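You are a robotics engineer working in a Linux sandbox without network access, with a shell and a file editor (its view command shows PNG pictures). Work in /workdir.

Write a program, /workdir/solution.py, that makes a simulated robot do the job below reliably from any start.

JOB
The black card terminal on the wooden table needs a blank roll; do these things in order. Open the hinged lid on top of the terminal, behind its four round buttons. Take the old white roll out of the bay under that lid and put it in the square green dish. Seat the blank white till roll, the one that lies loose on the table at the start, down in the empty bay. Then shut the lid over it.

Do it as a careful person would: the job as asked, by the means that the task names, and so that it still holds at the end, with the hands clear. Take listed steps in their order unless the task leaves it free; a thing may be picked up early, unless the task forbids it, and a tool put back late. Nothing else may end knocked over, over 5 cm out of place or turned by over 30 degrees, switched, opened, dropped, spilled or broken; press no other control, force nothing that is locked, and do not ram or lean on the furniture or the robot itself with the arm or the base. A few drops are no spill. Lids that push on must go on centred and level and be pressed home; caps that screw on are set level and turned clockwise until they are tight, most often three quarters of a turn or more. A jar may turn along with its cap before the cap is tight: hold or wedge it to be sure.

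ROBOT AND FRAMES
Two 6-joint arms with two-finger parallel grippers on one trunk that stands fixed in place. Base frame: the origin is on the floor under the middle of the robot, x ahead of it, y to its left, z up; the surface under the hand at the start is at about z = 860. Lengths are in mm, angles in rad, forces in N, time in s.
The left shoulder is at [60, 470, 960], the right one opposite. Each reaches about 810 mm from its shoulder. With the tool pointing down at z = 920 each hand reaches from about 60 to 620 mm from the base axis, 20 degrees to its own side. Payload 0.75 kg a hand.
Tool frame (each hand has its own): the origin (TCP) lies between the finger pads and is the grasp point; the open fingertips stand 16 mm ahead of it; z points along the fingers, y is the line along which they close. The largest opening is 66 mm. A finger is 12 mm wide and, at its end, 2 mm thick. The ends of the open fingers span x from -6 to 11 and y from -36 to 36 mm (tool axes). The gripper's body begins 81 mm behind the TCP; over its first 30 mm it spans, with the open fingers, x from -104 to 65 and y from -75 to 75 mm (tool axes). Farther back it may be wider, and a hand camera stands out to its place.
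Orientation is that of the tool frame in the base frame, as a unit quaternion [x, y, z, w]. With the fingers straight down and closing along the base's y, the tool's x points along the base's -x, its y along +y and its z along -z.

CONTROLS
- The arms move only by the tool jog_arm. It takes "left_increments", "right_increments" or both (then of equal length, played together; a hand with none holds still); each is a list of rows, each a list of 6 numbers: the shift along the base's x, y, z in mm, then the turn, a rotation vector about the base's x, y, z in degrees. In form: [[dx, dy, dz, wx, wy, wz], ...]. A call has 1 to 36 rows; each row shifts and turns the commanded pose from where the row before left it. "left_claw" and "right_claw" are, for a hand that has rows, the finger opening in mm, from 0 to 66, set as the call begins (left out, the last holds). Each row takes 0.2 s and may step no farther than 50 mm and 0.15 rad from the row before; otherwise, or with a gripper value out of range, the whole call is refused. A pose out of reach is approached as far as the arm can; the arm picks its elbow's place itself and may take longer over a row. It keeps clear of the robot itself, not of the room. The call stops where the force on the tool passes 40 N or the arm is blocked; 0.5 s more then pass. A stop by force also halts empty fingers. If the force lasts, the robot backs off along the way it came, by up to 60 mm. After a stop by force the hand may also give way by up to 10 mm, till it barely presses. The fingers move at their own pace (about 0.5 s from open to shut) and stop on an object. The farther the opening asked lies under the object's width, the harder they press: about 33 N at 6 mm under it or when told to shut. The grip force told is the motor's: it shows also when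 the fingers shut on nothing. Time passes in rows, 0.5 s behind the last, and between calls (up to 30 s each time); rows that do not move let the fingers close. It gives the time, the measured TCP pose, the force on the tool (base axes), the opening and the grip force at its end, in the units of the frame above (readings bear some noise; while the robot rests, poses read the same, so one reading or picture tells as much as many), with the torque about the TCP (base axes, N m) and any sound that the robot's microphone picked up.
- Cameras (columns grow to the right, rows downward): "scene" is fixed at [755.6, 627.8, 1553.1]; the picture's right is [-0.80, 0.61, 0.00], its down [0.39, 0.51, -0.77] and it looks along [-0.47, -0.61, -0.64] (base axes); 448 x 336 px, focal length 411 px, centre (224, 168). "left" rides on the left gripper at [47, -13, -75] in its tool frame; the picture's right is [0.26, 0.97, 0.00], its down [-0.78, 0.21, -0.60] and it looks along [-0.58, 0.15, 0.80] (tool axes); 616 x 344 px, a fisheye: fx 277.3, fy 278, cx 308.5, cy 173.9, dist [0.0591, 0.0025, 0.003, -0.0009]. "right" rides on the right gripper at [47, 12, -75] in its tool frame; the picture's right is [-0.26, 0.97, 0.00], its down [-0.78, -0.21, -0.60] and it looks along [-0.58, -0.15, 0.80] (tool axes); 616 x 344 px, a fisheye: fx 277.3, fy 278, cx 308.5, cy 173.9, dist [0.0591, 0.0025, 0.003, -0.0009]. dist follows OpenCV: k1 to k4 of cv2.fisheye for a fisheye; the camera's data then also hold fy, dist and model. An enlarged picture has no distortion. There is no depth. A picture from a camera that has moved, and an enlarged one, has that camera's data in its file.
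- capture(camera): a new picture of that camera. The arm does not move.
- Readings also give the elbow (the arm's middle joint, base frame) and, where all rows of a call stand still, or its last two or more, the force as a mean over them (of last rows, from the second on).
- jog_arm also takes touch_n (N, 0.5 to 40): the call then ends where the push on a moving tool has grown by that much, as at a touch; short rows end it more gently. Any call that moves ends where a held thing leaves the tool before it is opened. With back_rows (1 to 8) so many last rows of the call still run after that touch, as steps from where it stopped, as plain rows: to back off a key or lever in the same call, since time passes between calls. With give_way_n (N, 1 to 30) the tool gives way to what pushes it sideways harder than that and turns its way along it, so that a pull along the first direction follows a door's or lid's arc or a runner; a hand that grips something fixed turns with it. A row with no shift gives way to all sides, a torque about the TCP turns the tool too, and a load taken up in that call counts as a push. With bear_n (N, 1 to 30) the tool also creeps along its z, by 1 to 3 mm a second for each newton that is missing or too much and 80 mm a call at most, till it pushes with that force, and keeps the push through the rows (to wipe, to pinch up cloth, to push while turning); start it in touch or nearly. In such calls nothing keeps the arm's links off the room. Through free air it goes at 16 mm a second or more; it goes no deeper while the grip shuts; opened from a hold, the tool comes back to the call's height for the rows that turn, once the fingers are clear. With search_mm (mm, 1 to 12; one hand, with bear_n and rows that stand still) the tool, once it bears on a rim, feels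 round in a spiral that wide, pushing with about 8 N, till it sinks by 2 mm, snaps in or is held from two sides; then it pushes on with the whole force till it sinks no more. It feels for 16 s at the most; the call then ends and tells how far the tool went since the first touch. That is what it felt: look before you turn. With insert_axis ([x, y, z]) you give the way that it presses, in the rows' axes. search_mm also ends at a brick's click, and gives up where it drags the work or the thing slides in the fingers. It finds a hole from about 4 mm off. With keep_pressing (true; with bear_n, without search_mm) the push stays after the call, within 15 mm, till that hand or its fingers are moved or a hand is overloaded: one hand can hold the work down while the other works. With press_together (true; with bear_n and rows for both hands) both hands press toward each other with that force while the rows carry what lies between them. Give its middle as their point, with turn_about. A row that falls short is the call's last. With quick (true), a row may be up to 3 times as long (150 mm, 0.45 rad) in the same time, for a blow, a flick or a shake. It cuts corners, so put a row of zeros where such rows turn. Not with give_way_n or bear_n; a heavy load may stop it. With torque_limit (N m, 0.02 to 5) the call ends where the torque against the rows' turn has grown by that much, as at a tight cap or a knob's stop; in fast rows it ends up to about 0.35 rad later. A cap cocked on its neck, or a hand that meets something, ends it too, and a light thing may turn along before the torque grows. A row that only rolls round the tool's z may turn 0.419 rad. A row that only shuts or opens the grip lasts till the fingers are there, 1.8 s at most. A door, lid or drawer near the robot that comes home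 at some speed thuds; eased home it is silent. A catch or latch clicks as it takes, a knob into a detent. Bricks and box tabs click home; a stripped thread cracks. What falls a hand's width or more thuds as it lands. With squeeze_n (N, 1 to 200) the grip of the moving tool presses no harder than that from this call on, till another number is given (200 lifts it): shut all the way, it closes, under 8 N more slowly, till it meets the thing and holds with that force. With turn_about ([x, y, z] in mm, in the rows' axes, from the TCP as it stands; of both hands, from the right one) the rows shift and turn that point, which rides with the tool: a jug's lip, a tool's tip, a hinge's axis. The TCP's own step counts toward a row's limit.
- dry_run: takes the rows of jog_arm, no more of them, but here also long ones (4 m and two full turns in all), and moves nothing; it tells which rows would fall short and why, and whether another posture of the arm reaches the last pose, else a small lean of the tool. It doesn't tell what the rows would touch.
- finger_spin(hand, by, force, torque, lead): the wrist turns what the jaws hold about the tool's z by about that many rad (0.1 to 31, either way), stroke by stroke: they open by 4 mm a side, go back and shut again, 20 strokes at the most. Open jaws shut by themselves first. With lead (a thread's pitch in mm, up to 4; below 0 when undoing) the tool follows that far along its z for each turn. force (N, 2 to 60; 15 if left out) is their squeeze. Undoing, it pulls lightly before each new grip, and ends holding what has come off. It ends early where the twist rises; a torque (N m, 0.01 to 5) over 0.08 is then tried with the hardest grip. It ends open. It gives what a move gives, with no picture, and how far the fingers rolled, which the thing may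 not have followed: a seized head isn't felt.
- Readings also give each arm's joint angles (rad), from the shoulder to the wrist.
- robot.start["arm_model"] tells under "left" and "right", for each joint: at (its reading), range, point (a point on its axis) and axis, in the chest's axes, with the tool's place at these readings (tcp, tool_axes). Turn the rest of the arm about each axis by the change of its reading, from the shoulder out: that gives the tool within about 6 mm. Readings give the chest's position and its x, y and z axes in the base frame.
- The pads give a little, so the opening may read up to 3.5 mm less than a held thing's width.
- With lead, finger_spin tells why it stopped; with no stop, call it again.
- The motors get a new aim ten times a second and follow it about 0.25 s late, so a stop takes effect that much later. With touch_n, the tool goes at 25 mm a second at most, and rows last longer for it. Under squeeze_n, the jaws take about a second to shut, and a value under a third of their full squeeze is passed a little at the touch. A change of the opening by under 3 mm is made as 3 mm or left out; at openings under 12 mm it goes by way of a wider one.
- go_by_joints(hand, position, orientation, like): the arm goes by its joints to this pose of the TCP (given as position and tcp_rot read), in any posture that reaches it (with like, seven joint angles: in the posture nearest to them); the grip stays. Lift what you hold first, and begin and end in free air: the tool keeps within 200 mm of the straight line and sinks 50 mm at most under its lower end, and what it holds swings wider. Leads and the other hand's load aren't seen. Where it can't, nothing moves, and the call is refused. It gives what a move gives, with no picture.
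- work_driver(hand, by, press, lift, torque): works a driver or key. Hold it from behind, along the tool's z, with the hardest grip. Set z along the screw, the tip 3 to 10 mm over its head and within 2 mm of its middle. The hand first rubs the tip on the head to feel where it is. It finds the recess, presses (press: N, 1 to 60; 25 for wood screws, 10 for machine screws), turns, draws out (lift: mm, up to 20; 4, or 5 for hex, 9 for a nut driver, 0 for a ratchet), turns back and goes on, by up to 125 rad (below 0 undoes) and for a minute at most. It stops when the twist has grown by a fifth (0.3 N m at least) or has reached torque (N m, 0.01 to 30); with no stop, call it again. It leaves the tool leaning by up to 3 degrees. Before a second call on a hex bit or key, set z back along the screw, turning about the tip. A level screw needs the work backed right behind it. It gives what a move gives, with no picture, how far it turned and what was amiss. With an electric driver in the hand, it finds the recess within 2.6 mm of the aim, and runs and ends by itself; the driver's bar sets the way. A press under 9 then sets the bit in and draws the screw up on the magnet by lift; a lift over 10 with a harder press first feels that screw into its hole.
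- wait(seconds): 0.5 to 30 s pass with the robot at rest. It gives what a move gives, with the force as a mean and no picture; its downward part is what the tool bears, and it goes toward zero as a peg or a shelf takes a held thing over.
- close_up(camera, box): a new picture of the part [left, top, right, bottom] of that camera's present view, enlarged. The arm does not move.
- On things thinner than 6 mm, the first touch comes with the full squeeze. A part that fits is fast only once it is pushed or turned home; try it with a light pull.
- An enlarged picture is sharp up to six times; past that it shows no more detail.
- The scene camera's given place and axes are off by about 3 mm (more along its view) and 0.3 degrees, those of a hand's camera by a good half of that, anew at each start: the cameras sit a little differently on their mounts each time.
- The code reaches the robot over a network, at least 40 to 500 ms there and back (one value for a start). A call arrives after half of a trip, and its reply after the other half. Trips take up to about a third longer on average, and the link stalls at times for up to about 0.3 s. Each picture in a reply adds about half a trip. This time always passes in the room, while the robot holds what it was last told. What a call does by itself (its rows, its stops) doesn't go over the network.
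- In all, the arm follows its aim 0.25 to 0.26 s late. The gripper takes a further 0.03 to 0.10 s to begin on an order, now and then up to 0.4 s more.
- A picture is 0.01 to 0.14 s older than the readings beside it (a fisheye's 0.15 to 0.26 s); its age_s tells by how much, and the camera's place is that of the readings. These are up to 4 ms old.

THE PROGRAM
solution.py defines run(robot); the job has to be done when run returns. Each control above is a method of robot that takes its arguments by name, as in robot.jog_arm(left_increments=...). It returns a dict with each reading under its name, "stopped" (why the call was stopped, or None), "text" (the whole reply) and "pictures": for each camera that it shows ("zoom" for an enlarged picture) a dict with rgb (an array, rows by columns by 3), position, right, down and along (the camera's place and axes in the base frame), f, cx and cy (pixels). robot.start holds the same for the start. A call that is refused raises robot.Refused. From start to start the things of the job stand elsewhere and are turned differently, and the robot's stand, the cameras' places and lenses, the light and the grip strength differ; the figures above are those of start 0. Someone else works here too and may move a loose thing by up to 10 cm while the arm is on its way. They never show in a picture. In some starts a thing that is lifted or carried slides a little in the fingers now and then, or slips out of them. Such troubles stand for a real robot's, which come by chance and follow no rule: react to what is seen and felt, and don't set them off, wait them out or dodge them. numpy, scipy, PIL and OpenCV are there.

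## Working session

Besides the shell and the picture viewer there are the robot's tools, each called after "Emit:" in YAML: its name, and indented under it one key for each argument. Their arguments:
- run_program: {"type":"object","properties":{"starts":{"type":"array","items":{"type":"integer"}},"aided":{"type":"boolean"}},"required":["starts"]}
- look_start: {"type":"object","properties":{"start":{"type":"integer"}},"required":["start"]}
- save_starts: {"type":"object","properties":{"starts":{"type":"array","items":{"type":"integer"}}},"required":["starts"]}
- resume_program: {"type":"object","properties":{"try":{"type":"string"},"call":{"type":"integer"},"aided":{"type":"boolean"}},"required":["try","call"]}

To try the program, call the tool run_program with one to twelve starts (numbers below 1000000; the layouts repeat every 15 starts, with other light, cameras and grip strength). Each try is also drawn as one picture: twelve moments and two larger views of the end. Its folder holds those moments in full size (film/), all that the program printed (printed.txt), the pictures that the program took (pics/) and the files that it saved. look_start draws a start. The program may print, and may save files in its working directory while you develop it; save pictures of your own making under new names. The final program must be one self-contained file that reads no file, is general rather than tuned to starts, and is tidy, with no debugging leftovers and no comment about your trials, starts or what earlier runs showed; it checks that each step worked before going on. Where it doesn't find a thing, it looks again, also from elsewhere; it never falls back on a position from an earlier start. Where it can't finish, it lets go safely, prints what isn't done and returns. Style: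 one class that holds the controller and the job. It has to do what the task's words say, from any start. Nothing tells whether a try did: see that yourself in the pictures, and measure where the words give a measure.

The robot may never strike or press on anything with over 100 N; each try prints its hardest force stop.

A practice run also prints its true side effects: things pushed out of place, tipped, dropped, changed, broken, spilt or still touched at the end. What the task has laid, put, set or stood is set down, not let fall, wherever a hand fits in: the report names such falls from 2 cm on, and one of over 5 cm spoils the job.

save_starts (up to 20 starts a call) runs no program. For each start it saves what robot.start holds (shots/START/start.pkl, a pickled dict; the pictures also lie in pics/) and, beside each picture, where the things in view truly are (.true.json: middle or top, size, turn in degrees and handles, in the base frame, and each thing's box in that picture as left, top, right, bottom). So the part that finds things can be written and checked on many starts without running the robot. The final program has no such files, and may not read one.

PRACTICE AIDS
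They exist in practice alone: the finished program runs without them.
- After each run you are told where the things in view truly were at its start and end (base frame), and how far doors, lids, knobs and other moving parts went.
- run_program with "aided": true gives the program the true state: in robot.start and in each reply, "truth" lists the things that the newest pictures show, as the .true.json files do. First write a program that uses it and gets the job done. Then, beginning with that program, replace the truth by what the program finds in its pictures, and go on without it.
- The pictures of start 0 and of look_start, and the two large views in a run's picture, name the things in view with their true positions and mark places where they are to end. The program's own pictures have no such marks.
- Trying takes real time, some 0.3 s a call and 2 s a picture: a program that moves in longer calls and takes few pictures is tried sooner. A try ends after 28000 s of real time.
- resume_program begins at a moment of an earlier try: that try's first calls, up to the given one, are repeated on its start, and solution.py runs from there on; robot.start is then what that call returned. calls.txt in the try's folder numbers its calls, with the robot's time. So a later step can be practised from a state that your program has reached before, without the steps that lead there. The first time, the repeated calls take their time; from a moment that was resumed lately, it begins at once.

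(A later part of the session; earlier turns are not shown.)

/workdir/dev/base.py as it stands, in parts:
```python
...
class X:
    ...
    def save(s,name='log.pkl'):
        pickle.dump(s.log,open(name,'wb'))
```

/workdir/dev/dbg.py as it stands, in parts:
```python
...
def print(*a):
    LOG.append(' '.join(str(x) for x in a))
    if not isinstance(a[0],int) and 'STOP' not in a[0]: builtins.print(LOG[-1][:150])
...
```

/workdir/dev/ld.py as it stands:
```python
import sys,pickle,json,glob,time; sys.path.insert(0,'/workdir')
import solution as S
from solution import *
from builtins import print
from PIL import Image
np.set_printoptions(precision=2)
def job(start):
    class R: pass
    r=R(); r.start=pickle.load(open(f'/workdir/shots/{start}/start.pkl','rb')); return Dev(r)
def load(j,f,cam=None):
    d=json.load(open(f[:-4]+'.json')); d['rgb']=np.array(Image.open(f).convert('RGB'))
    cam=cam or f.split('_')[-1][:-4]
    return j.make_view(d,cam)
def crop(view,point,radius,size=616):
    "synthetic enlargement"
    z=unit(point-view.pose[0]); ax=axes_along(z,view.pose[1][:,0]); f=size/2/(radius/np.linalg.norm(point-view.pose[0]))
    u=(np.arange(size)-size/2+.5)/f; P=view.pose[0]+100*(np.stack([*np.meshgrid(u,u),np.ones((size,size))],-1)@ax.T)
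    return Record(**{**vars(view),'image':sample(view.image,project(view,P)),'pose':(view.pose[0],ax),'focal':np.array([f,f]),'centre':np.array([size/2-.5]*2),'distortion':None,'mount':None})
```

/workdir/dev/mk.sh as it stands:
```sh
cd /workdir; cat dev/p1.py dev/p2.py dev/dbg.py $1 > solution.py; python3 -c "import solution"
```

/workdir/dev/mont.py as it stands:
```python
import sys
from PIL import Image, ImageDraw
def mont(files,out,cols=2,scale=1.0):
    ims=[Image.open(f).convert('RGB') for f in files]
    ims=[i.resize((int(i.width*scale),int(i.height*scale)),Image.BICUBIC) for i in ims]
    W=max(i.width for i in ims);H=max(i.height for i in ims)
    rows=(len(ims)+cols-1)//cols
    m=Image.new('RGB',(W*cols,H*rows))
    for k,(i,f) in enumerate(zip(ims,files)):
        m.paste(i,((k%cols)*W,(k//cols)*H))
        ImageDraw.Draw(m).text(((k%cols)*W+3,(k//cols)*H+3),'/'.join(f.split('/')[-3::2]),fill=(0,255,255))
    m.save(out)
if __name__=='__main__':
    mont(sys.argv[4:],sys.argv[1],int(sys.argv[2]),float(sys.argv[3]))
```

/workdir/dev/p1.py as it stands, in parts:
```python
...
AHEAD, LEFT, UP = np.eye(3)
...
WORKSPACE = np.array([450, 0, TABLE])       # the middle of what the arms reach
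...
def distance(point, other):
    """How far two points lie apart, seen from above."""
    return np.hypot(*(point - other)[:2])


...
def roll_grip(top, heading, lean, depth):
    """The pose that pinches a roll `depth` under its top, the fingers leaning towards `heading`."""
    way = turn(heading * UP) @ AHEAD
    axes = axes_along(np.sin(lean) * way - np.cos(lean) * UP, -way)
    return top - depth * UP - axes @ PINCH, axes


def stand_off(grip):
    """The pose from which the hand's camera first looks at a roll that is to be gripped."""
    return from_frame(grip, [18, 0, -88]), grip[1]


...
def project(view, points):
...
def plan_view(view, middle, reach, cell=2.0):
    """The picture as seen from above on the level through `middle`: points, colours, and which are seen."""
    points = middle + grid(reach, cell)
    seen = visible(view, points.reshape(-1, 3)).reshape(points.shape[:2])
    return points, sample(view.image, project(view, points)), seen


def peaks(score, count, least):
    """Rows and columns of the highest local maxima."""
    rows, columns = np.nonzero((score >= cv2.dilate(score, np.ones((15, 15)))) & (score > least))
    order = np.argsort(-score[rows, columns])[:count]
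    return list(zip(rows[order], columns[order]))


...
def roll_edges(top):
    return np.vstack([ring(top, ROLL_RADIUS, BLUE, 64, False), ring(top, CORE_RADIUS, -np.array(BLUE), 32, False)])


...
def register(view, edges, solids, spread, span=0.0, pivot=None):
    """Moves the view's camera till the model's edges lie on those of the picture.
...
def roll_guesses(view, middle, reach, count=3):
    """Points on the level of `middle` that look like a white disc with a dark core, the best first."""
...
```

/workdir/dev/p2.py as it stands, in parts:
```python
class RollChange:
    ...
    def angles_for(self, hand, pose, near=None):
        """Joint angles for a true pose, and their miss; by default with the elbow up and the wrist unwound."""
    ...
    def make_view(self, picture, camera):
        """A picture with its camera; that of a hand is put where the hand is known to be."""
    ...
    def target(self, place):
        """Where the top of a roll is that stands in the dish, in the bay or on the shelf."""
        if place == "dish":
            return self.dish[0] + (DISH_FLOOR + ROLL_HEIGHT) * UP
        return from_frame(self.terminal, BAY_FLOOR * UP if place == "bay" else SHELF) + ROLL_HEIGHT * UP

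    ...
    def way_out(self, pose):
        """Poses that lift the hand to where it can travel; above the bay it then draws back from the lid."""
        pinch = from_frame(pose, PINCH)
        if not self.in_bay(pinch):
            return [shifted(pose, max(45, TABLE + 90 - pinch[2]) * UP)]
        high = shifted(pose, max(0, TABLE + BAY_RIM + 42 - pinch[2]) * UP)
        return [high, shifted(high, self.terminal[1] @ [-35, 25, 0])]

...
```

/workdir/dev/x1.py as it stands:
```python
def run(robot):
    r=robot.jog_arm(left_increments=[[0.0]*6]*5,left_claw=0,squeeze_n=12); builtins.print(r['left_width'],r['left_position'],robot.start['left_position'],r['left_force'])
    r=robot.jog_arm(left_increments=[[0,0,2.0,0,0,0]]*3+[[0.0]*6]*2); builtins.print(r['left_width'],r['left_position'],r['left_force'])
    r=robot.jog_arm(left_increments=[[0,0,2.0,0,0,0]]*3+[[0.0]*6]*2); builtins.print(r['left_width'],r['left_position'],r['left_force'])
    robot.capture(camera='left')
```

Emit:
run_program:
  starts: [0,4,2]

```text
start 0: the program ran to its end; ended at 239 s after 154 calls; force stops 0; side effects: none; picture: runs/012_start0/film.png
truly, at the start (base frame, mm): card terminal lid middle [494.0, 76.0, 962.0], turned to -0.0 degrees (shut 0.0, open 100.0); foam dish middle [478.0, 286.0, 877.0], turned 92.0 degrees; till roll middle [342.0, -251.0, 880.0], turned 180.0 degrees; card terminal cancel button middle [345.0, 100.0, 921.0], slid to -0.0 (shut 0.0, open 6.0); card terminal enter button middle [345.0, 50.0, 921.0], slid to -0.0 (shut 0.0, open 6.0); card terminal hundred button middle [405.0, 100.0, 921.0], slid to -0.0 (shut 0.0, open 6.0); card terminal fifty button middle [405.0, 50.0, 921.0], slid to -0.0 (shut 0.0, open 6.0); card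 terminal middle [425.0, 20.0, 915.0], turned -90.0 degrees; card terminal cord middle [546.0, -160.0, 898.0]; card terminal plug middle [530.0, -220.0, 881.0], turned 90.0 degrees
truly, at the end (base frame, mm): card terminal lid middle [558.0, 76.0, 1019.0], turned to 100.0 degrees (shut 0.0, open 100.0); till roll middle [497.0, 75.0, 918.0], turned 0.0 degrees; foam dish middle [478.0, 286.0, 877.0], turned 92.0 degrees; till roll middle [342.0, -251.0, 880.0], turned 180.0 degrees; card terminal roll bay top [498.0, 75.0, 898.0], turned -90.0 degrees; card terminal cancel button middle [346.0, 100.0, 921.0], slid to -0.0 (shut 0.0, open 6.0); card terminal enter button middle [345.0, 50.0, 921.0], slid to -0.0 (shut 0.0, open 6.0); card terminal hundred button middle [406.0, 100.0, 921.0], slid to -0.0 (shut 0.0, open 6.0); card terminal fifty button middle [405.0, 50.0, 921.0], slid to -0.0 (shut 0.0, open 6.0); marigold head middle [399.0, 450.0, 874.0], turned 90.0 degrees; card terminal middle [425.0, 20.0, 915.0], turned -90.0 degrees; card terminal plug middle [530.0, -220.0, 881.0], turned 90.0 degrees
truly, parts that move: card terminal lid turns from 0 (shut) to 100 (open) degrees: -0 at the start, -0 to 100 on the way, 100 at the end; card terminal cancel button slides from 0 (shut) to 6 (open) mm: -0 at the start, -0 to -0 on the way, -0 at the end; card terminal enter button slides from 0 (shut) to 6 (open) mm: -0 at the start, -0 to -0 on the way, -0 at the end; card terminal hundred button slides from 0 (shut) to 6 (open) mm: -0 at the start, -0 to -0 on the way, -0 at the end; card terminal fifty button slides from 0 (shut) to 6 (open) mm: -0 at the start, -0 to -0 on the way, -0 at the end; garland table tissue drawer slides from 0 (shut) to 330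 (open) mm: 0 at the start, 0 to 0 on the way, 0 at the end; garland table hook drawer slides from 0 (shut) to 330 (open) mm: 0 at the start, 0 to 0 on the way, 0 at the end
Trouble with the roll: the roll isn't where it was
Trouble with the roll: the roll isn't where it was
Trouble with the roll: the roll isn't where it was
Trouble with the roll: the roll isn't where it was
Trouble with the roll: the roll isn't where it was
Trouble with the roll: the roll isn't where it was
Trouble with the roll: the roll isn't where it was
Trouble with the roll: the roll isn't where it was
Stopped: the roll doesn't get into the dish. Not done: put the old roll in the dish; seat the blank roll; shut the lid; see that the old roll is still

start 4: the program ran to its end; ended at 280 s after 157 calls; force stops 0; side effects: none; picture: runs/012_start4/film.png
truly, at the start (base frame, mm): card terminal lid middle [494.0, -23.0, 962.0], turned to -0.0 degrees (shut 0.0, open 100.0); foam dish middle [416.0, 208.0, 877.0], turned 138.0 degrees; till roll middle [316.0, -349.0, 880.0], turned 152.0 degrees; card terminal enter button middle [345.0, -50.0, 921.0], slid to -0.0 (shut 0.0, open 6.0); card terminal cancel button middle [345.0, 0.0, 921.0], slid to -0.0 (shut 0.0, open 6.0); card terminal fifty button middle [405.0, -50.0, 921.0], slid to -0.0 (shut 0.0, open 6.0); card terminal hundred button middle [405.0, 0.0, 921.0], slid to -0.0 (shut 0.0, open 6.0); card terminal middle [425.0, -80.0, 915.0], turned -90.0 degrees; marigold head middle [399.0, 350.0, 874.0], turned 90.0 degrees; card terminal cord middle [546.0, -260.0, 898.0]; card terminal plug middle [530.0, -320.0, 881.0], turned 90.0 degrees; marigold head middle [379.0, 440.0, 874.0], turned 140.0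 degrees
truly, at the end (base frame, mm): card terminal lid middle [492.0, -19.0, 962.0], turned to -0.0 degrees (shut 0.0, open 100.0); till roll middle [418.0, 200.0, 884.0], turned 7.0 degrees; foam dish middle [417.0, 208.0, 877.0], turned 138.0 degrees; till roll middle [498.0, -20.0, 918.0], turned -150.0 degrees; card terminal enter button middle [343.0, -48.0, 921.0], slid to -0.0 (shut 0.0, open 6.0); marigold head middle [399.0, 350.0, 874.0], turned 90.0 degrees; card terminal cancel button middle [342.0, 2.0, 921.0], slid to -0.0 (shut 0.0, open 6.0); card terminal fifty button middle [403.0, -47.0, 921.0], slid to -0.0 (shut 0.0, open 6.0); marigold head middle [379.0, 440.0, 874.0], turned 140.0 degrees; card terminal middle [423.0, -76.0, 915.0], turned -89.0 degrees; card terminal hundred button middle [402.0, 3.0, 921.0], slid to -0.0 (shut 0.0, open 6.0); marigold head middle [400.0, 530.0, 874.0], turned -170.0 degrees; card terminal plug middle [530.0, -320.0, 881.0], turned 91.0 degrees
truly, parts that move: card terminal lid turns from 0 (shut) to 100 (open) degrees: -0 at the start, -0 to 97.8 on the way, -0 at the end; card terminal enter button slides from 0 (shut) to 6 (open) mm: -0 at the start, -0 to -0 on the way, -0 at the end; card terminal cancel button slides from 0 (shut) to 6 (open) mm: -0 at the start, -0 to -0 on the way, -0 at the end; card terminal fifty button slides from 0 (shut) to 6 (open) mm: -0 at the start, -0 to -0 on the way, -0 at the end; card terminal hundred button slides from 0 (shut) to 6 (open) mm: -0 at the start, -0 to -0 on the way, -0 at the end; garland table tissue drawer slides from 0 (shut) to 330 (open) mm: 0 at the start, 0 to 0 on the way, 0 at the end; garland table hook drawer slides from 0 (shut) to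 330 (open) mm: 0 at the start, 0 to 0 on the way, 0 at the end; garland table seed drawer slides from 0 (shut) to 330 (open) mm: 0 at the start, 0 to 0 on the way, 0 at the end
Trouble with the roll: a pose is out of reach
Trouble with the roll: the hand doesn't reach the roll's place
Trouble with the roll: stopped in row 10 (right hand): the held thing left the tool; the commanded pose is now the measured one
  SOUND 147 heard: thud
Done: the old roll is in the dish, the blank one is in the bay, and the lid is shut.

start 2: the program ran to its end; ended at 263 s after 154 calls; force stops 0; side effects: none; picture: runs/012_start2/film.png
truly, at the start (base frame, mm): card terminal lid middle [494.0, 126.0, 962.0], turned to -0.0 degrees (shut 0.0, open 100.0); foam dish middle [425.0, 345.0, 877.0], turned 171.0 degrees; till roll middle [331.0, -123.0, 880.0], turned -168.0 degrees; card terminal cancel button middle [345.0, 150.0, 921.0], slid to -0.0 (shut 0.0, open 6.0); card terminal enter button middle [345.0, 100.0, 921.0], slid to -0.0 (shut 0.0, open 6.0); card terminal hundred button middle [405.0, 150.0, 921.0], slid to -0.0 (shut 0.0, open 6.0); card terminal fifty button middle [405.0, 100.0, 921.0], slid to -0.0 (shut 0.0, open 6.0); card terminal middle [425.0, 70.0, 915.0], turned -90.0 degrees; microfibre cloth middle [439.0, -429.0, 863.0], its own corners [[613.0, -589.0, 863.0], [598.0, -267.0, 863.0], [276.0, -275.0, 861.0], [290.0, -598.0, 863.0]], 100% lying open; marigold head middle [399.0, 500.0, 874.0], turned 90.0 degrees
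truly, at the end (base frame, mm): card terminal lid middle [558.0, 127.0, 1019.0], turned to 100.0 degrees (shut 0.0, open 100.0); till roll middle [497.0, 126.0, 918.0], turned 0.0 degrees; foam dish middle [425.0, 345.0, 877.0], turned 171.0 degrees; till roll middle [331.0, -123.0, 880.0], turned -168.0 degrees; card terminal roll bay top [497.0, 126.0, 898.0], turned -90.0 degrees; card terminal cancel button middle [345.0, 151.0, 921.0], slid to -0.0 (shut 0.0, open 6.0); card terminal enter button middle [345.0, 101.0, 921.0], slid to -0.0 (shut 0.0, open 6.0); card terminal hundred button middle [405.0, 151.0, 921.0], slid to -0.0 (shut 0.0, open 6.0); card terminal fifty button middle [405.0, 101.0, 921.0], slid to -0.0 (shut 0.0, open 6.0); card terminal middle [425.0, 71.0, 915.0], turned -90.0 degrees; microfibre cloth middle [439.0, -429.0, 863.0], its own corners [[613.0, -589.0, 863.0], [598.0, -267.0, 863.0], [276.0, -275.0, 861.0], [290.0, -598.0, 863.0]], 100% lying open; card terminal plug middle [530.0, -170.0, 881.0], turned 90.0 degrees; marigold head middle [399.0, 500.0, 874.0], turned 90.0 degrees
truly, parts that move: card terminal lid turns from 0 (shut) to 100 (open) degrees: -0 at the start, -0 to 100 on the way, 100 at the end; card terminal cancel button slides from 0 (shut) to 6 (open) mm: -0 at the start, -0 to -0 on the way, -0 at the end; card terminal enter button slides from 0 (shut) to 6 (open) mm: -0 at the start, -0 to -0 on the way, -0 at the end; card terminal hundred button slides from 0 (shut) to 6 (open) mm: -0 at the start, -0 to -0 on the way, -0 at the end; card terminal fifty button slides from 0 (shut) to 6 (open) mm: -0 at the start, -0 to -0 on the way, -0 at the end; garland table tissue drawer slides from 0 (shut)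 to 330 (open) mm: 0 at the start, 0 to 0 on the way, 0 at the end; garland table hook drawer slides from 0 (shut) to 330 (open) mm: 0 at the start, 0 to 0 on the way, 0 at the end
Trouble with the roll: the roll isn't where it was
Trouble with the roll: the roll isn't where it was
Trouble with the roll: the roll isn't where it was
Trouble with the roll: the roll isn't where it was
Trouble with the roll: the roll isn't where it was
Trouble with the roll: the roll isn't where it was
Trouble with the roll: the roll isn't where it was
Trouble with the roll: the roll isn't where it was
Stopped: the roll doesn't get into the dish. Not done: put the old roll in the dish; seat the blank roll; shut the lid; see that the old roll is still
```

```bash
cd /workdir; head -50 runs/012_start0/log.txt; echo; cat runs/012_start4/log.txt; ls runs/012_start0/pics | head -60
```

```text
4 terminal [491.4  73.1 857.8] -0.0 215 0.94
5 dish [471.3 282.7 860. ] 0.95
7 spot scene 40.0 [ 338. -250.  900.] (array([-1.1, -0.8, -0.2]), [-0.0, -0.0, 1.0])
9 terminal [491.5  73.1 857.8] -0.0 215 0.94
9 lid [0. 1.] 0.51 0.5
9 lid state [-313.3  167.6  277.7] F [6.5, -9.5, 7.0] w 65.9 
12 sight left dp [-5.8  0.2  6.8] dR [-1.3  0.  -0.9] [180.0, 0.94]
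15 at handle [-31.7  51.1 130.6] F [-14.5, 7.6, -0.2] w 40.0 
16 handle width 8.6
17 arc 30 [-11.4  48.3 165.4] F [-18.0, 3.3, -0.2] w 10.2 
18 arc 60 [ 27.9  45.5 186.4] F [-20.2, 2.3, 0.2] w 9.0 
19 arc 90 [ 70.1  43.7 186.8] F [-25.5, 5.3, 5.0] w 10.2 
20 arc 99 [ 81.9  42.7 183.2] F [-29.3, 8.5, 3.7] w 11.8 
26 terminal [491.9  73.2 857.8] -0.2 217 0.95
26 lid [ 94.4 100. ] 0.34 0.37
26 lid state [-321.7  166.4  281. ] F [7.4, -10.7, 10.2] w 65.6 
28 terminal [491.9  73.3 857.8] -0.2 217 0.95
29 dish [471.3 282.7 860. ] 0.95
31 spot scene 40.0 [491.9  75.2 938. ] (array([-0.6, -2.2, -1.5]), [-0.0, 0.0, 1.0])
31 plan left dish [27. 27. -6.] 50.0 -1.2
33 sight left dp [-2.8  5.8  0.5] dR [0.9 1.4 0.2] [178.0, 0.98]
36 roll left [ 0.7 -0.2  1.6] [-0.0, -0.0, 1.0]
Trouble with the roll: the roll isn't where it was
44 terminal [491.8  73.3 857.8] -0.2 216 0.94
45 dish [471.3 282.7 860. ] 0.95
47 spot scene 40.0 [492.   74.9 938. ] (array([-0.8, -1.9, -1.5]), [-0.0, 0.0, 1.0])
47 plan left dish [27. 27. -6.] 50.0 -1.0
49 sight left dp [-2.2  5.7  0.2] dR [0.9 1.5 0.3] [169.0, 0.97]
52 roll left [ 1.3 -0.1  1.4] [-0.0, -0.0, 1.0]
Trouble with the roll: the roll isn't where it was
60 terminal [491.9  73.3 857.9] -0.2 216 0.94
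61 dish [471.3 282.7 860. ] 0.95
63 spot scene 40.0 [492.5  74.9 938. ] (array([-1.5, -2.2, -1.9]), [-0.0, 0.0, 1.0])
63 plan left dish [27. 27. -6.] 50.0 -0.6
65 sight left dp [-2.1  5.8  0.3] dR [0.9 1.6 0.2] [172.0, 0.97]
68 roll left [1.5 0.3 1.4] [-0.0, -0.0, 1.0]
Trouble with the roll: the roll isn't where it was
76 terminal [491.9  73.3 857.9] -0.2 217 0.95
77 dish [471.3 282.7 860. ] 0.95
79 spot scene 40.0 [492.5  75.  938. ] (array([-1.4, -2.2, -1.7]), [-0.0, 0.0, 1.0])
79 plan left dish [27. 27. -6.] 50.0 -0.7
81 sight left dp [-1.9  5.8  0.3] dR [0.9 1.7 0.2] [172.0, 0.97]
84 roll left [1.8 0.1 1.3] [-0.0, -0.0, 1.0]
Trouble with the roll: the roll isn't where it was
92 terminal [491.9  73.3 857.8] -0.2 217 0.95
93 dish [471.3 282.7 860. ] 0.95
95 spot scene 40.0 [490.9  74.8 938. ] (array([ 0.2, -2.1, -1.8]), [-0.0, 0.0, 1.0])
95 plan left dish [27. 27. -6.] 50.0 -0.7
97 sight left dp [-2.   5.8  0.4] dR [0.8 1.6 0.2] [170.0, 0.97]
100 roll left [1.3 0.2 1.5] [-0.0, -0.0, 1.0]

4 terminal [502.6 -32.1 857.6] 0.2 226 0.97
5 dish [420. 200. 860.] 0.95
7 spot scene 40.0 [ 322. -356.  900.] (array([ 0.7, -0.1,  0.2]), [-0.0, 0.0, 1.0])
9 terminal [502.6 -32.1 857.6] 0.2 226 0.97
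9 lid [0. 1.] 0.48 0.21
9 lid state [-324.   275.1  278.2] F [4.8, -6.9, 4.9] w 65.9 
12 sight left dp [ 1.6 -8.  -2.7] dR [ 1.8 -0.  -1.5] [181.0, 0.93]
15 at handle [-30.6  51.8 129.8] F [-15.4, 11.0, -0.7] w 40.0 
16 handle width 8.7
17 arc 30 [ -7.2  52.7 166.5] F [-16.2, 10.0, -2.2] w 10.5 
18 arc 60 [ 32.3  51.8 187.4] F [-19.2, 12.6, -1.7] w 9.2 
19 arc 90 [ 74.2  50.4 188.3] F [-29.2, 16.2, 2.3] w 9.1 
20 arc 99 [ 85.   50.  185.4] F [-24.8, 13.3, 4.1] w 10.1 
26 terminal [503.7 -32.2 857.7] -0.1 226 0.97
26 lid [95.8 98. ] 0.32 0.25
26 lid state [-337.5  276.   281.3] F [6.6, -9.2, 8.8] w 65.9 
28 terminal [503.7 -32.2 857.7] -0.1 226 0.97
29 dish [420. 200. 860.] 0.95
31 spot scene 40.0 [503.7 -30.2 938. ] (array([-0.6, -0.5,  0.2]), [-0.0, 0.0, 1.0])
31 plan left dish [ 33.  33. -48.] 50.0 -6.2
33 sight left dp [ 8.  -7.3  4. ] dR [ 1.2 -1.   0.2] [168.0, 0.98]
36 roll left [ 3.6 -0.2  2.4] [-0.01, 0.01, 1.0]
39 roll left [-0.2 -0.8  0.1] [0.0, -0.0, 1.0]
42 roll left [ 0.4  0.1 -0.3] [-0.0, -0.0, 1.0]
43 above [3.1 1.  4.2] [ 3.1  0.6 80.2]
48 down [1.1 1.2 4.7] [-6.5, 9.3, 2.5]
50 lifted [-27.5  29.8 142.7] F [25.3, -22.2, 3.5] w 47.5 
53 dish [422. 200. 860.] 0.55
55 held left False [0. 0. 0.] [0. 0. 0.] 47.5
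60 set [ 3.3 -3.5  6.4] [3.9, -1.3, 17.1]
60 set [-81.  230.3  61. ] F [3.9, -1.3, 17.1] w 47.5 
  STOP 61 None ["the arm can: row 1 (row 1: the arm can't take that pose from this posture; short by 0.0 mm and 0.052 rad)"] [-2.9, 0.6, -0.8] [0.2, 1.1, -0.1]
Trouble with the roll: a pose is out of reach
66 terminal [500.9 -30.8 857.4] 0.5 227 0.97
67 dish [422. 200. 860.] 0.79
69 spot scene 40.0 [421.6 192.2 900. ] (array([0.8, 0. , 0.1]), [-0.0, 0.0, 1.0])
71 terminal [500.9 -30.9 857.3] 0.5 227 0.97
72 dish [422. 200. 860.] 0.79
74 spot scene 40.0 [ 322.7 -356.1  900. ] (array([-0. ,  0. ,  0.2]), [-0.0, 0.0, 1.0])
74 plan right bay [33. 33. 24.] 50.0 -3.7
76 sight right dp [ 3.1 -4.   2.7] dR [ 1.  -0.9  2. ] [184.0, 0.99]
79 roll right [-2.6  2.5  0.2] [0.01, -0.01, 1.0]
82 roll right [ 0.7 -0.7 -0.3] [-0.0, 0.0, 1.0]
85 roll right [-0.4  0.2  0. ] [0.0, -0.0, 1.0]
86 above [0.6 3.5 0.3] [-183.1 -321.7   40. ]
90 down [-4.   3.9  1.2] [10.6, 6.7, -0.1]
92 lifted [-181.7 -323.3  109.1] F [4.3, 0.5, -10.5] w 47.5 
Trouble with the roll: the hand doesn't reach the roll's place
94 terminal [500.9 -30.7 857.6] 0.5 227 0.97
  STOP 95 stopped in row 10 (right hand): the held thing left the tool; the commanded pose is now the measured one [] [0.5, -0.5, -0.6] [1.0, 3.0, 0.7]
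Trouble with the roll: stopped in row 10 (right hand): the held thing left the tool; the commanded pose is now the measured one
99 terminal [500.9 -30.7 857.6] 0.5 230 0.98
100 dish [422. 200. 860.] 0.79
102 spot scene 40.0 [ 337.9 -251.1  900. ] (array([-1.1, -0.2,  0.2]), [-0.0, -0.17, 0.99])
102 plan right bay [24. 24. 36.] 50.0 -5.5
104 sight right dp [ 3.  -3.2  2.5] dR [ 1.1 -0.8  2.1] [187.0, 1.0]
107 roll right [ -1.2 -10.2  -0.4] [0.01, -0.19, 0.98]
110 roll right [-1.6  7.9  1.8] [0.01, -0.01, 1.0]
113 roll right [0.1 4.2 1.3] [-0.0, -0.0, 1.0]
114 above [0.6 0.5 0.3] [-168.6 -217.4   42.7]
115 down [ 0.2 -0.1  0.6] [1.4, 1.1, 7.8]
117 lifted [-165.9 -216.1  111.3] F [1.7, 0.8, -11.7] w 48.9 
120 held right True [-2.4  1.1  0.5] [ 0.3  0.7 -0.1] 48.4
125 set [1.7 0.3 3.5] [5.0, 4.1, 8.1]
125 set [ 1.6 -1.4 88.1] F [5.0, 4.1, 8.1] w 48.2 
130 terminal [501.  -30.8 857.6] 0.4 227 0.97
131 dish [422. 200. 860.] 0.79
133 spot scene 40.0 [504.7 -28.3 938. ] (array([-0.6, -0.2,  0.2]), [-0.0, 0.0, 1.0])
135 terminal [501.  -30.8 857.5] 0.4 227 0.97
135 lid [95.8 99. ] 0.3 0.23
135 lid state [-329.4  284.9  276.9] F [-0.3, 0.4, -0.5] w 65.9 
138 sight left dp [ 1.2 -8.5 -3.7] dR [ 1.5  0.1 -1.6] [181.0, 0.94]
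141 at handle [ 84.   49.4 184.6] F [-22.1, 13.2, 0.6] w 40.0 
142 handle width 13.0
143 arc 66 [ 39.4  47.9 186.2] F [18.6, -9.2, -3.6] w 7.3 
144 arc 37 [  1.   48.3 166.9] F [19.4, -13.2, -4.6] w 7.1 
145 arc 8 [-24.8  49.1 133. ] F [19.8, -13.1, -5.4] w 7.4 
146 arc -3 [-30.4  50.1 117.8] F [-10.2, 4.3, -0.5] w 8.1 
  SOUND 147 heard: thud
152 terminal [500.  -27.7 857.3] 1.1 226 0.97
152 lid [0. 1.] 0.48 0.2
152 lid state [-319.1  279.1  276.5] F [5.7, -8.8, 8.0] w 65.9 
154 terminal [500.  -27.6 857.4] 1.1 226 0.97
155 dish [422. 200. 860.] 0.79
157 spot scene 40.0 [422.4 192.2 900. ] (array([ 0. , -0. ,  0.1]), [-0.0, 0.0, 1.0])
Done: the old roll is in the dish, the blank one is in the bay, and the lid is shut.
000_left.json
000_left.png
000_right.json
000_right.png
000_scene.json
000_scene.png
004_scene.json
004_scene.png
005_zoom.json
005_zoom.png
006_scene.json
006_scene.png
007_scene.json
007_scene.png
008_zoom.json
008_zoom.png
009_scene.json
009_scene.png
010_zoom.json
010_zoom.png
014_left.json
014_left.png
033_scene.json
033_scene.png
034_zoom.json
034_zoom.png
035_scene.json
035_scene.png
036_zoom.json
036_zoom.png
037_scene.json
037_scene.png
038_scene.json
038_scene.png
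039_zoom.json
039_zoom.png
042_left.json
042_left.png
044_left.json
044_left.png
045_zoom.json
045_zoom.png
048_left.json
048_left.png
049_zoom.json
049_zoom.png
054_scene.json
054_scene.png
055_zoom.json
055_zoom.png
056_scene.json
056_scene.png
057_scene.json
057_scene.png
058_zoom.json
058_zoom.png
061_left.json
061_left.png
063_left.json
063_left.png
```

```bash
cd /workdir; python3 dev/mont.py m.png 2 1 runs/012_start0/pics/044_left.png runs/012_start0/pics/045_zoom.png runs/012_start0/pics/048_left.png runs/012_start0/pics/049_zoom.png; head -22 runs/012_start2/log.txt
```

```text
4 terminal [507.2 123.9 863.1] -0.4 219 1.0
5 dish [436. 346. 860.] 0.95
7 spot scene 40.0 [ 340. -122.  900.] (array([-0.3,  0.1,  0.8]), [-0.0, -0.0, 1.0])
9 terminal [507.2 123.7 863.2] -0.4 219 1.0
9 lid [0. 1.] 0.58 0.29
9 lid state [-328.9  115.2  276.1] F [5.6, -8.0, 6.5] w 65.9 
12 sight left dp [ 6.6 -3.6 -6.6] dR [2.3 0.4 0.3] [184.0, 0.96]
15 at handle [-30.   50.8 128.2] F [-15.5, 5.1, 1.6] w 39.9 
16 handle width 9.4
17 arc 30 [ -8.3  51.6 165.9] F [-17.6, 3.2, -1.3] w 10.5 
18 arc 60 [ 30.5  51.6 186.2] F [-19.5, 2.7, -0.5] w 9.2 
19 arc 90 [ 74.7  52.1 186.3] F [-21.3, 6.2, 4.2] w 10.5 
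20 arc 99 [ 86.3  51.3 183. ] F [-24.1, 9.4, 3.4] w 11.3 
26 terminal [507.7 125.1 862.8] -0.4 220 1.0
26 lid [ 97.1 100. ] 0.56 0.22
26 lid state [-335.3  112.   283.9] F [6.6, -10.2, 10.7] w 65.9 
28 terminal [507.7 125.2 862.7] -0.4 220 1.0
29 dish [436. 346. 860.] 0.95
31 spot scene 40.0 [509.7 129.1 938. ] (array([-1.7, -0.9,  0.3]), [-0.0, -0.0, 1.0])
31 plan left dish [24. 24.  0.] 50.0 -1.2
33 sight left dp [12.3 -4.2  0.9] dR [-0.3 -1.4 -0.1] [165.0, 0.99]
36 roll left [-0.7 -3.9 -0.2] [0.01, 0.0, 1.0]
```

View /workdir/m.png

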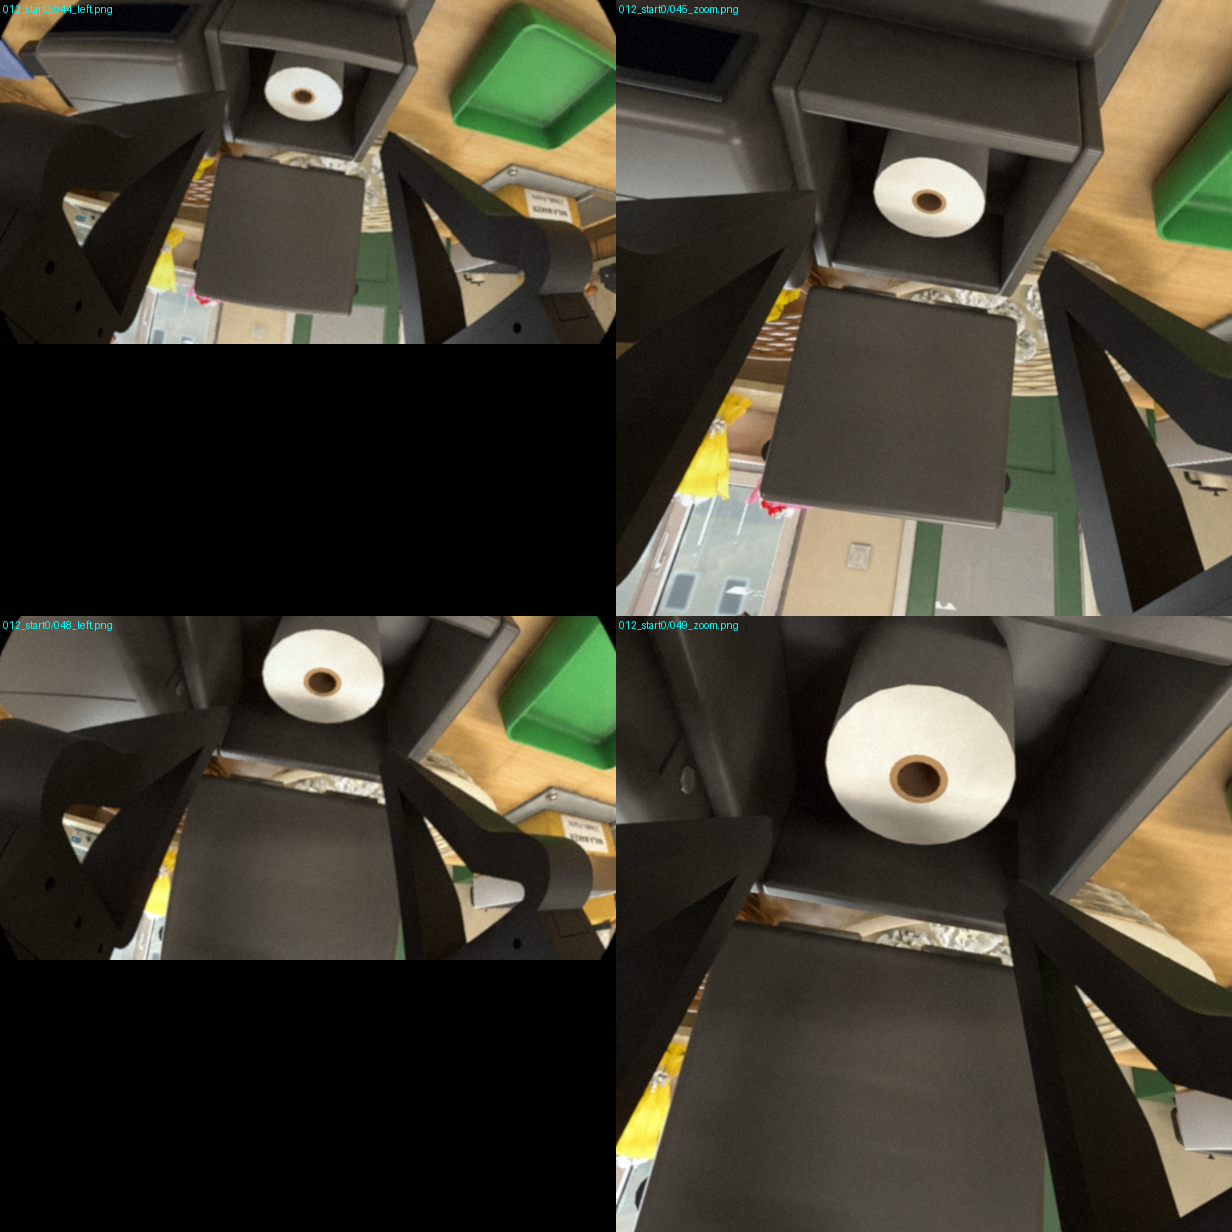

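```bash
cd /workdir; cat runs/012_start0/pics/048_left.json; echo; cat runs/012_start0/pics/049_zoom.json; echo; cat > dev/e11.py <<'E'
from ld import *
j=job(0); j.reading=dict(j.reading); j.reading['left_width']=62
v=load(j,'/workdir/runs/012_start0/pics/049_zoom.png','left')
top=np.array([497.,70,938])
print(project(v,top))
for g in roll_guesses(v,top,60,2):
    print(g,project(v,g))
    f,c,s=register(v,roll_edges(g),[],np.repeat([5,.04],3),pivot=g); print(c,s)
pts,col,seen=plan_view(v,top,60)
Image.fromarray(np.uint8(col*(.4+.6*seen[...,None]))).resize((488,488)).save('/workdir/m.png')
E
cd dev; python3 e11.py
```

```text
{"position": [417.5, 64.2, 1026.5], "right": [-0.115, 0.9837, -0.1384], "down": [0.4215, 0.1744, 0.8899], "along": [0.8995, 0.044, -0.4346], "f": 277.3, "cx": 308.5, "cy": 173.9, "fy": 278.0, "dist": [0.0591, 0.0025, 0.003, -0.0009], "model": "fisheye", "age_s": 0.22}
{"position": [417.5, 64.2, 1026.6], "right": [-0.115, 0.9837, -0.1384], "down": [0.4215, 0.1745, 0.8899], "along": [0.8995, 0.044, -0.4346], "f": 409.0, "cx": 280.9, "cy": 328.5, "age_s": 0.234}
[313.13 163.6 ]
```

View /workdir/m.png

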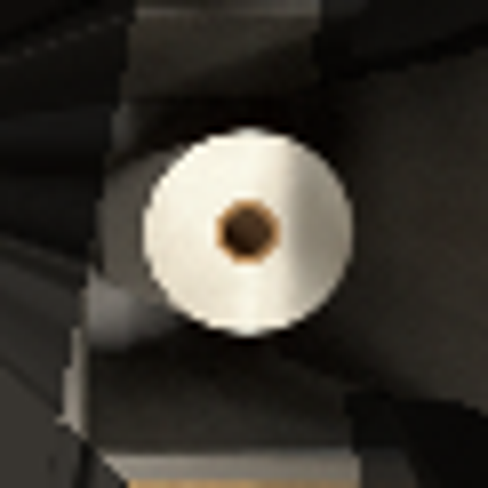

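```bash
cd /workdir; cat > dev/e12.py <<'E'
from ld import *
def sc(view,middle,reach,mode):
    points, colours, seen = plan_view(view, middle, reach)
    white = cv2.GaussianBlur(colours.min(-1), (0, 0), .8)
    ways = [np.round(8.5 * np.array([np.cos(angle), np.sin(angle)])).astype(int) for angle in np.arange(16) * np.pi / 8]
    around = np.sort([np.where(np.roll(seen, way, (0, 1)), np.roll(white, way, (0, 1)), 255) for way in ways], 0)
    shown = sum(np.roll(seen, way, (0, 1)).astype(int) for way in ways)
    core = cv2.GaussianBlur(colours[..., 1], (0, 0), 1.8)
    if mode==0: score = (around[1] - core - .5 * (around[7] - around[1])) / (around[1] + 40)
    if mode==1: score = (around[1] - core) / (around[1] + 40)
    if mode==2:
        core = cv2.GaussianBlur(colours[..., 1], (0, 0), 1.2); score = (around[1] - core) / (around[1] + 40)
    if mode==3:
        core = cv2.GaussianBlur(colours[..., 1], (0, 0), 1.2); score = (around[2] - core) / (around[2] + 80)
    if mode==4:
        core = cv2.GaussianBlur(colours[..., 1], (0, 0), 1.2); score = (around[1] - core-.2*(around[7]-around[1])) / (around[1] + 40)
    score=score* (seen & (shown >= 10))
    return [(points[r,c],score[r,c]) for r,c in peaks(score.astype(np.float32),8,.0)]
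for st in range(15):
    j=job(st); v=j.make_view(j.robot.start['pictures']['scene'],'scene')
    T={t['name']:t for t in json.load(open(f'/workdir/shots/{st}/pics/000_scene.true.json'))['things']}
    if 'till roll' not in T: continue
    top=np.array(T['till roll']['centre'])+[0,0,20]
    out=[]
    for m in range(5):
        g=sc(v,WORKSPACE+40*UP,520,m); k=[i for i,(p,s) in enumerate(g) if distance(p,top)<15]
        out.append('%s %.2f/%.2f'%(k[0],g[k[0]][1],max(s for i,(p,s) in enumerate(g) if i!=k[0])) if k else '-          ')
    print(st,' | '.join(out))
j=job(0); j.reading=dict(j.reading); j.reading['left_width']=62
for f,top in (('012_start0/pics/049_zoom.png',[497.,70,938]),('012_start0/pics/045_zoom.png',[497.,70,938]),('012_start2/pics/049_zoom.png',[497.,126,938])):
    v=load(j,'/workdir/runs/'+f,'left')
    print([[round(float(s),2) for p,s in sc(v,np.array(top),60,m)[:2]] for m in range(5)])
E
cd dev; python3 e12.py
```

```text
0 0 0.31/0.19 | 0 0.32/0.23 | 0 0.41/0.27 | 0 0.35/0.23 | 0 0.40/0.25
1 0 0.28/0.14 | 0 0.28/0.25 | 0 0.37/0.30 | 0 0.32/0.29 | 0 0.37/0.25
2 0 0.49/0.23 | 0 0.49/0.27 | 0 0.62/0.32 | 0 0.54/0.29 | 0 0.62/0.30
3 0 0.34/0.21 | 0 0.34/0.26 | 0 0.44/0.32 | 0 0.38/0.26 | 0 0.44/0.31
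4 0 0.35/0.32 | 1 0.35/0.35 | 0 0.45/0.44 | 0 0.39/0.33 | 0 0.45/0.43
5 0 0.31/0.19 | 0 0.31/0.19 | 0 0.40/0.25 | 0 0.35/0.28 | 0 0.40/0.24
6 -           | -           | -           | 4 0.17/0.32 | -          
7 0 0.41/0.19 | 0 0.41/0.24 | 0 0.52/0.30 | 0 0.45/0.24 | 0 0.52/0.27
8 0 0.47/0.31 | 0 0.47/0.38 | 0 0.61/0.44 | 0 0.53/0.33 | 0 0.61/0.40
9 0 0.38/0.14 | 0 0.38/0.28 | 0 0.50/0.30 | 0 0.44/0.25 | 0 0.50/0.22
10 0 0.41/0.26 | 0 0.42/0.29 | 0 0.54/0.33 | 0 0.47/0.28 | 0 0.54/0.31
11 1 0.30/0.35 | 1 0.31/0.37 | 1 0.40/0.44 | 0 0.35/0.33 | 1 0.39/0.43
12 0 0.13/0.12 | 3 0.14/0.17 | 2 0.17/0.23 | 3 0.15/0.20 | 2 0.17/0.20
13 0 0.49/0.30 | 0 0.50/0.34 | 0 0.65/0.40 | 0 0.56/0.29 | 0 0.64/0.39
14 0 0.18/0.14 | 1 0.19/0.28 | 1 0.25/0.31 | 1 0.23/0.24 | 1 0.25/0.25
[[0.05, 0.04], [0.28, 0.12], [0.47, 0.15], [0.41, 0.16], [0.37, 0.11]]
[[0.32], [0.41, 0.14], [0.56, 0.17], [0.48, 0.19], [0.52, 0.11]]
[[0.04, 0.03], [0.27, 0.11], [0.46, 0.13], [0.38, 0.15], [0.35, 0.1]]
```

```bash
cd /workdir; python3 - <<'E'
p=open('dev/p1.py').read()
p=p.replace("core = cv2.GaussianBlur(colours[..., 1], (0, 0), 1.8)","core = cv2.GaussianBlur(colours[..., 1], (0, 0), 1.2)")
p=p.replace("core - .5 * (around[7]","core - .2 * (around[7]")
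open('dev/p1.py','w').write(p)
E
sh dev/mk.sh; sed -n 55,66p runs/012_start4/calls.txt | cut -c1-300; cat > dev/e13.py <<'E'
from ld import *
for st in (4,10,8,1):
    j=job(st)
    T={t['name']:t for t in json.load(open(f'/workdir/shots/{st}/pics/000_scene.true.json'))['things']}
    c=T['card terminal']['centre']; j.terminal=np.array([c[0]+72.5,c[1]+55,860]),np.eye(3); j.lid_angle=np.radians(97)
    print(st)
    for lean in (21,24,27,30,33):
      for h in (-42,-30):
        g=roll_grip(j.target('bay'),np.radians(h),np.radians(lean),11)
        print(lean,h,[(round(j.angles_for('left',p)[0][2],2),round(j.angles_for('left',p)[1])) for p in [g,stand_off(g),*j.way_out(g)]],end='   ')
      print()
E
cd dev; python3 e13.py | sed 's/np.float64//g'
```

```text
55 105.2 s close_up
56 106.8 s jog_arm
57 108.4 s jog_arm
58 110.3 s jog_arm
59 112.2 s jog_arm
60 114.2 s jog_arm
61 116.1 s jog_arm
62 117.8 s jog_arm
63 120.0 s jog_arm
64 124.1 s jog_arm
65 124.2 s capture
66 124.5 s close_up
4
21 -42 [((0.25), 110), ((0.54), 0), ((0.25), 271), ((0.49), 0)]   21 -30 [((0.25), 134), ((0.39), 0), ((0.25), 271), ((0.39), 0)]   
24 -42 [((0.32), 0), ((0.77), 0), ((0.25), 192), ((0.68), 0)]   24 -30 [((0.25), 44), ((0.68), 0), ((0.25), 275), ((0.62), 0)]   
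27 -42 [((0.6), 0), ((0.93), 0), ((0.25), 107), ((0.81), 0)]   27 -30 [((0.52), 0), ((0.85), 0), ((0.25), 140), ((0.76), 0)]   
30 -42 [((0.75), 0), ((1.06), 0), ((0.34), 0), ((0.93), 0)]   30 -30 [((0.69), 0), ((0.99), 0), ((0.25), 51), ((0.88), 0)]   
33 -42 [((0.87), 0), ((1.18), 0), ((0.61), 0), ((1.02), 0)]   33 -30 [((0.81), 0), ((1.11), 0), ((0.5), 0), ((0.97), 0)]   
10
21 -42 [((0.25), 103), ((0.56), 0), ((0.25), 271), ((0.53), 0)]   21 -30 [((0.25), 116), ((0.5), 0), ((0.25), 271), ((0.49), 0)]   
24 -42 [((0.37), 0), ((0.78), 0), ((0.25), 184), ((0.71), 0)]   24 -30 [((0.25), 0), ((0.74), 0), ((0.25), 200), ((0.68), 0)]   
27 -42 [((0.62), 0), ((0.94), 0), ((0.25), 99), ((0.84), 0)]   27 -30 [((0.58), 0), ((0.91), 0), ((0.25), 117), ((0.81), 0)]   
30 -42 [((0.77), 0), ((1.08), 0), ((0.39), 0), ((0.95), 0)]   30 -30 [((0.74), 0), ((1.04), 0), ((0.25), 1), ((0.92), 0)]   
33 -42 [((0.88), 0), ((1.19), 0), ((0.63), 0), ((1.04), 0)]   33 -30 [((0.86), 0), ((1.16), 0), ((0.58), 0), ((1.02), 0)]   
8
21 -42 [((0.74), 0), ((0.92), 0), ((0.25), 21), ((0.91), 0)]   21 -30 [((0.73), 0), ((0.91), 0), ((0.25), 32), ((0.9), 0)]   
24 -42 [((0.86), 0), ((1.06), 0), ((0.57), 0), ((1.01), 0)]   24 -30 [((0.85), 0), ((1.04), 0), ((0.55), 0), ((1.0), 0)]   
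27 -42 [((0.97), 0), ((1.18), 0), ((0.73), 0), ((1.1), 0)]   27 -30 [((0.96), 0), ((1.16), 0), ((0.72), 0), ((1.09), 0)]   
30 -42 [((1.06), 0), ((1.28), 0), ((0.86), 0), ((1.18), 0)]   30 -30 [((1.05), 0), ((1.27), 0), ((0.84), 0), ((1.17), 0)]   
33 -42 [((1.14), 0), ((1.38), 0), ((0.96), 0), ((1.26), 0)]   33 -30 [((1.13), 0), ((1.36), 0), ((0.95), 0), ((1.25), 0)]   
1
21 -42 [((0.78), 0), ((0.95), 0), ((0.37), 0), ((0.93), 0)]   21 -30 [((0.75), 0), ((0.91), 0), ((0.25), 8), ((0.91), 0)]   
24 -42 [((0.9), 0), ((1.08), 0), ((0.62), 0), ((1.03), 0)]   24 -30 [((0.87), 0), ((1.04), 0), ((0.57), 0), ((1.01), 0)]   
27 -42 [((1.0), 0), ((1.2), 0), ((0.77), 0), ((1.12), 0)]   27 -30 [((0.97), 0), ((1.16), 0), ((0.73), 0), ((1.09), 0)]   
30 -42 [((1.09), 0), ((1.3), 0), ((0.89), 0), ((1.2), 0)]   30 -30 [((1.06), 0), ((1.26), 0), ((0.85), 0), ((1.17), 0)]   
33 -42 [((1.17), 0), ((1.4), 0), ((0.99), 0), ((1.27), 0)]   33 -30 [((1.14), 0), ((1.35), 0), ((0.95), 0), ((1.24), 0)]   
```

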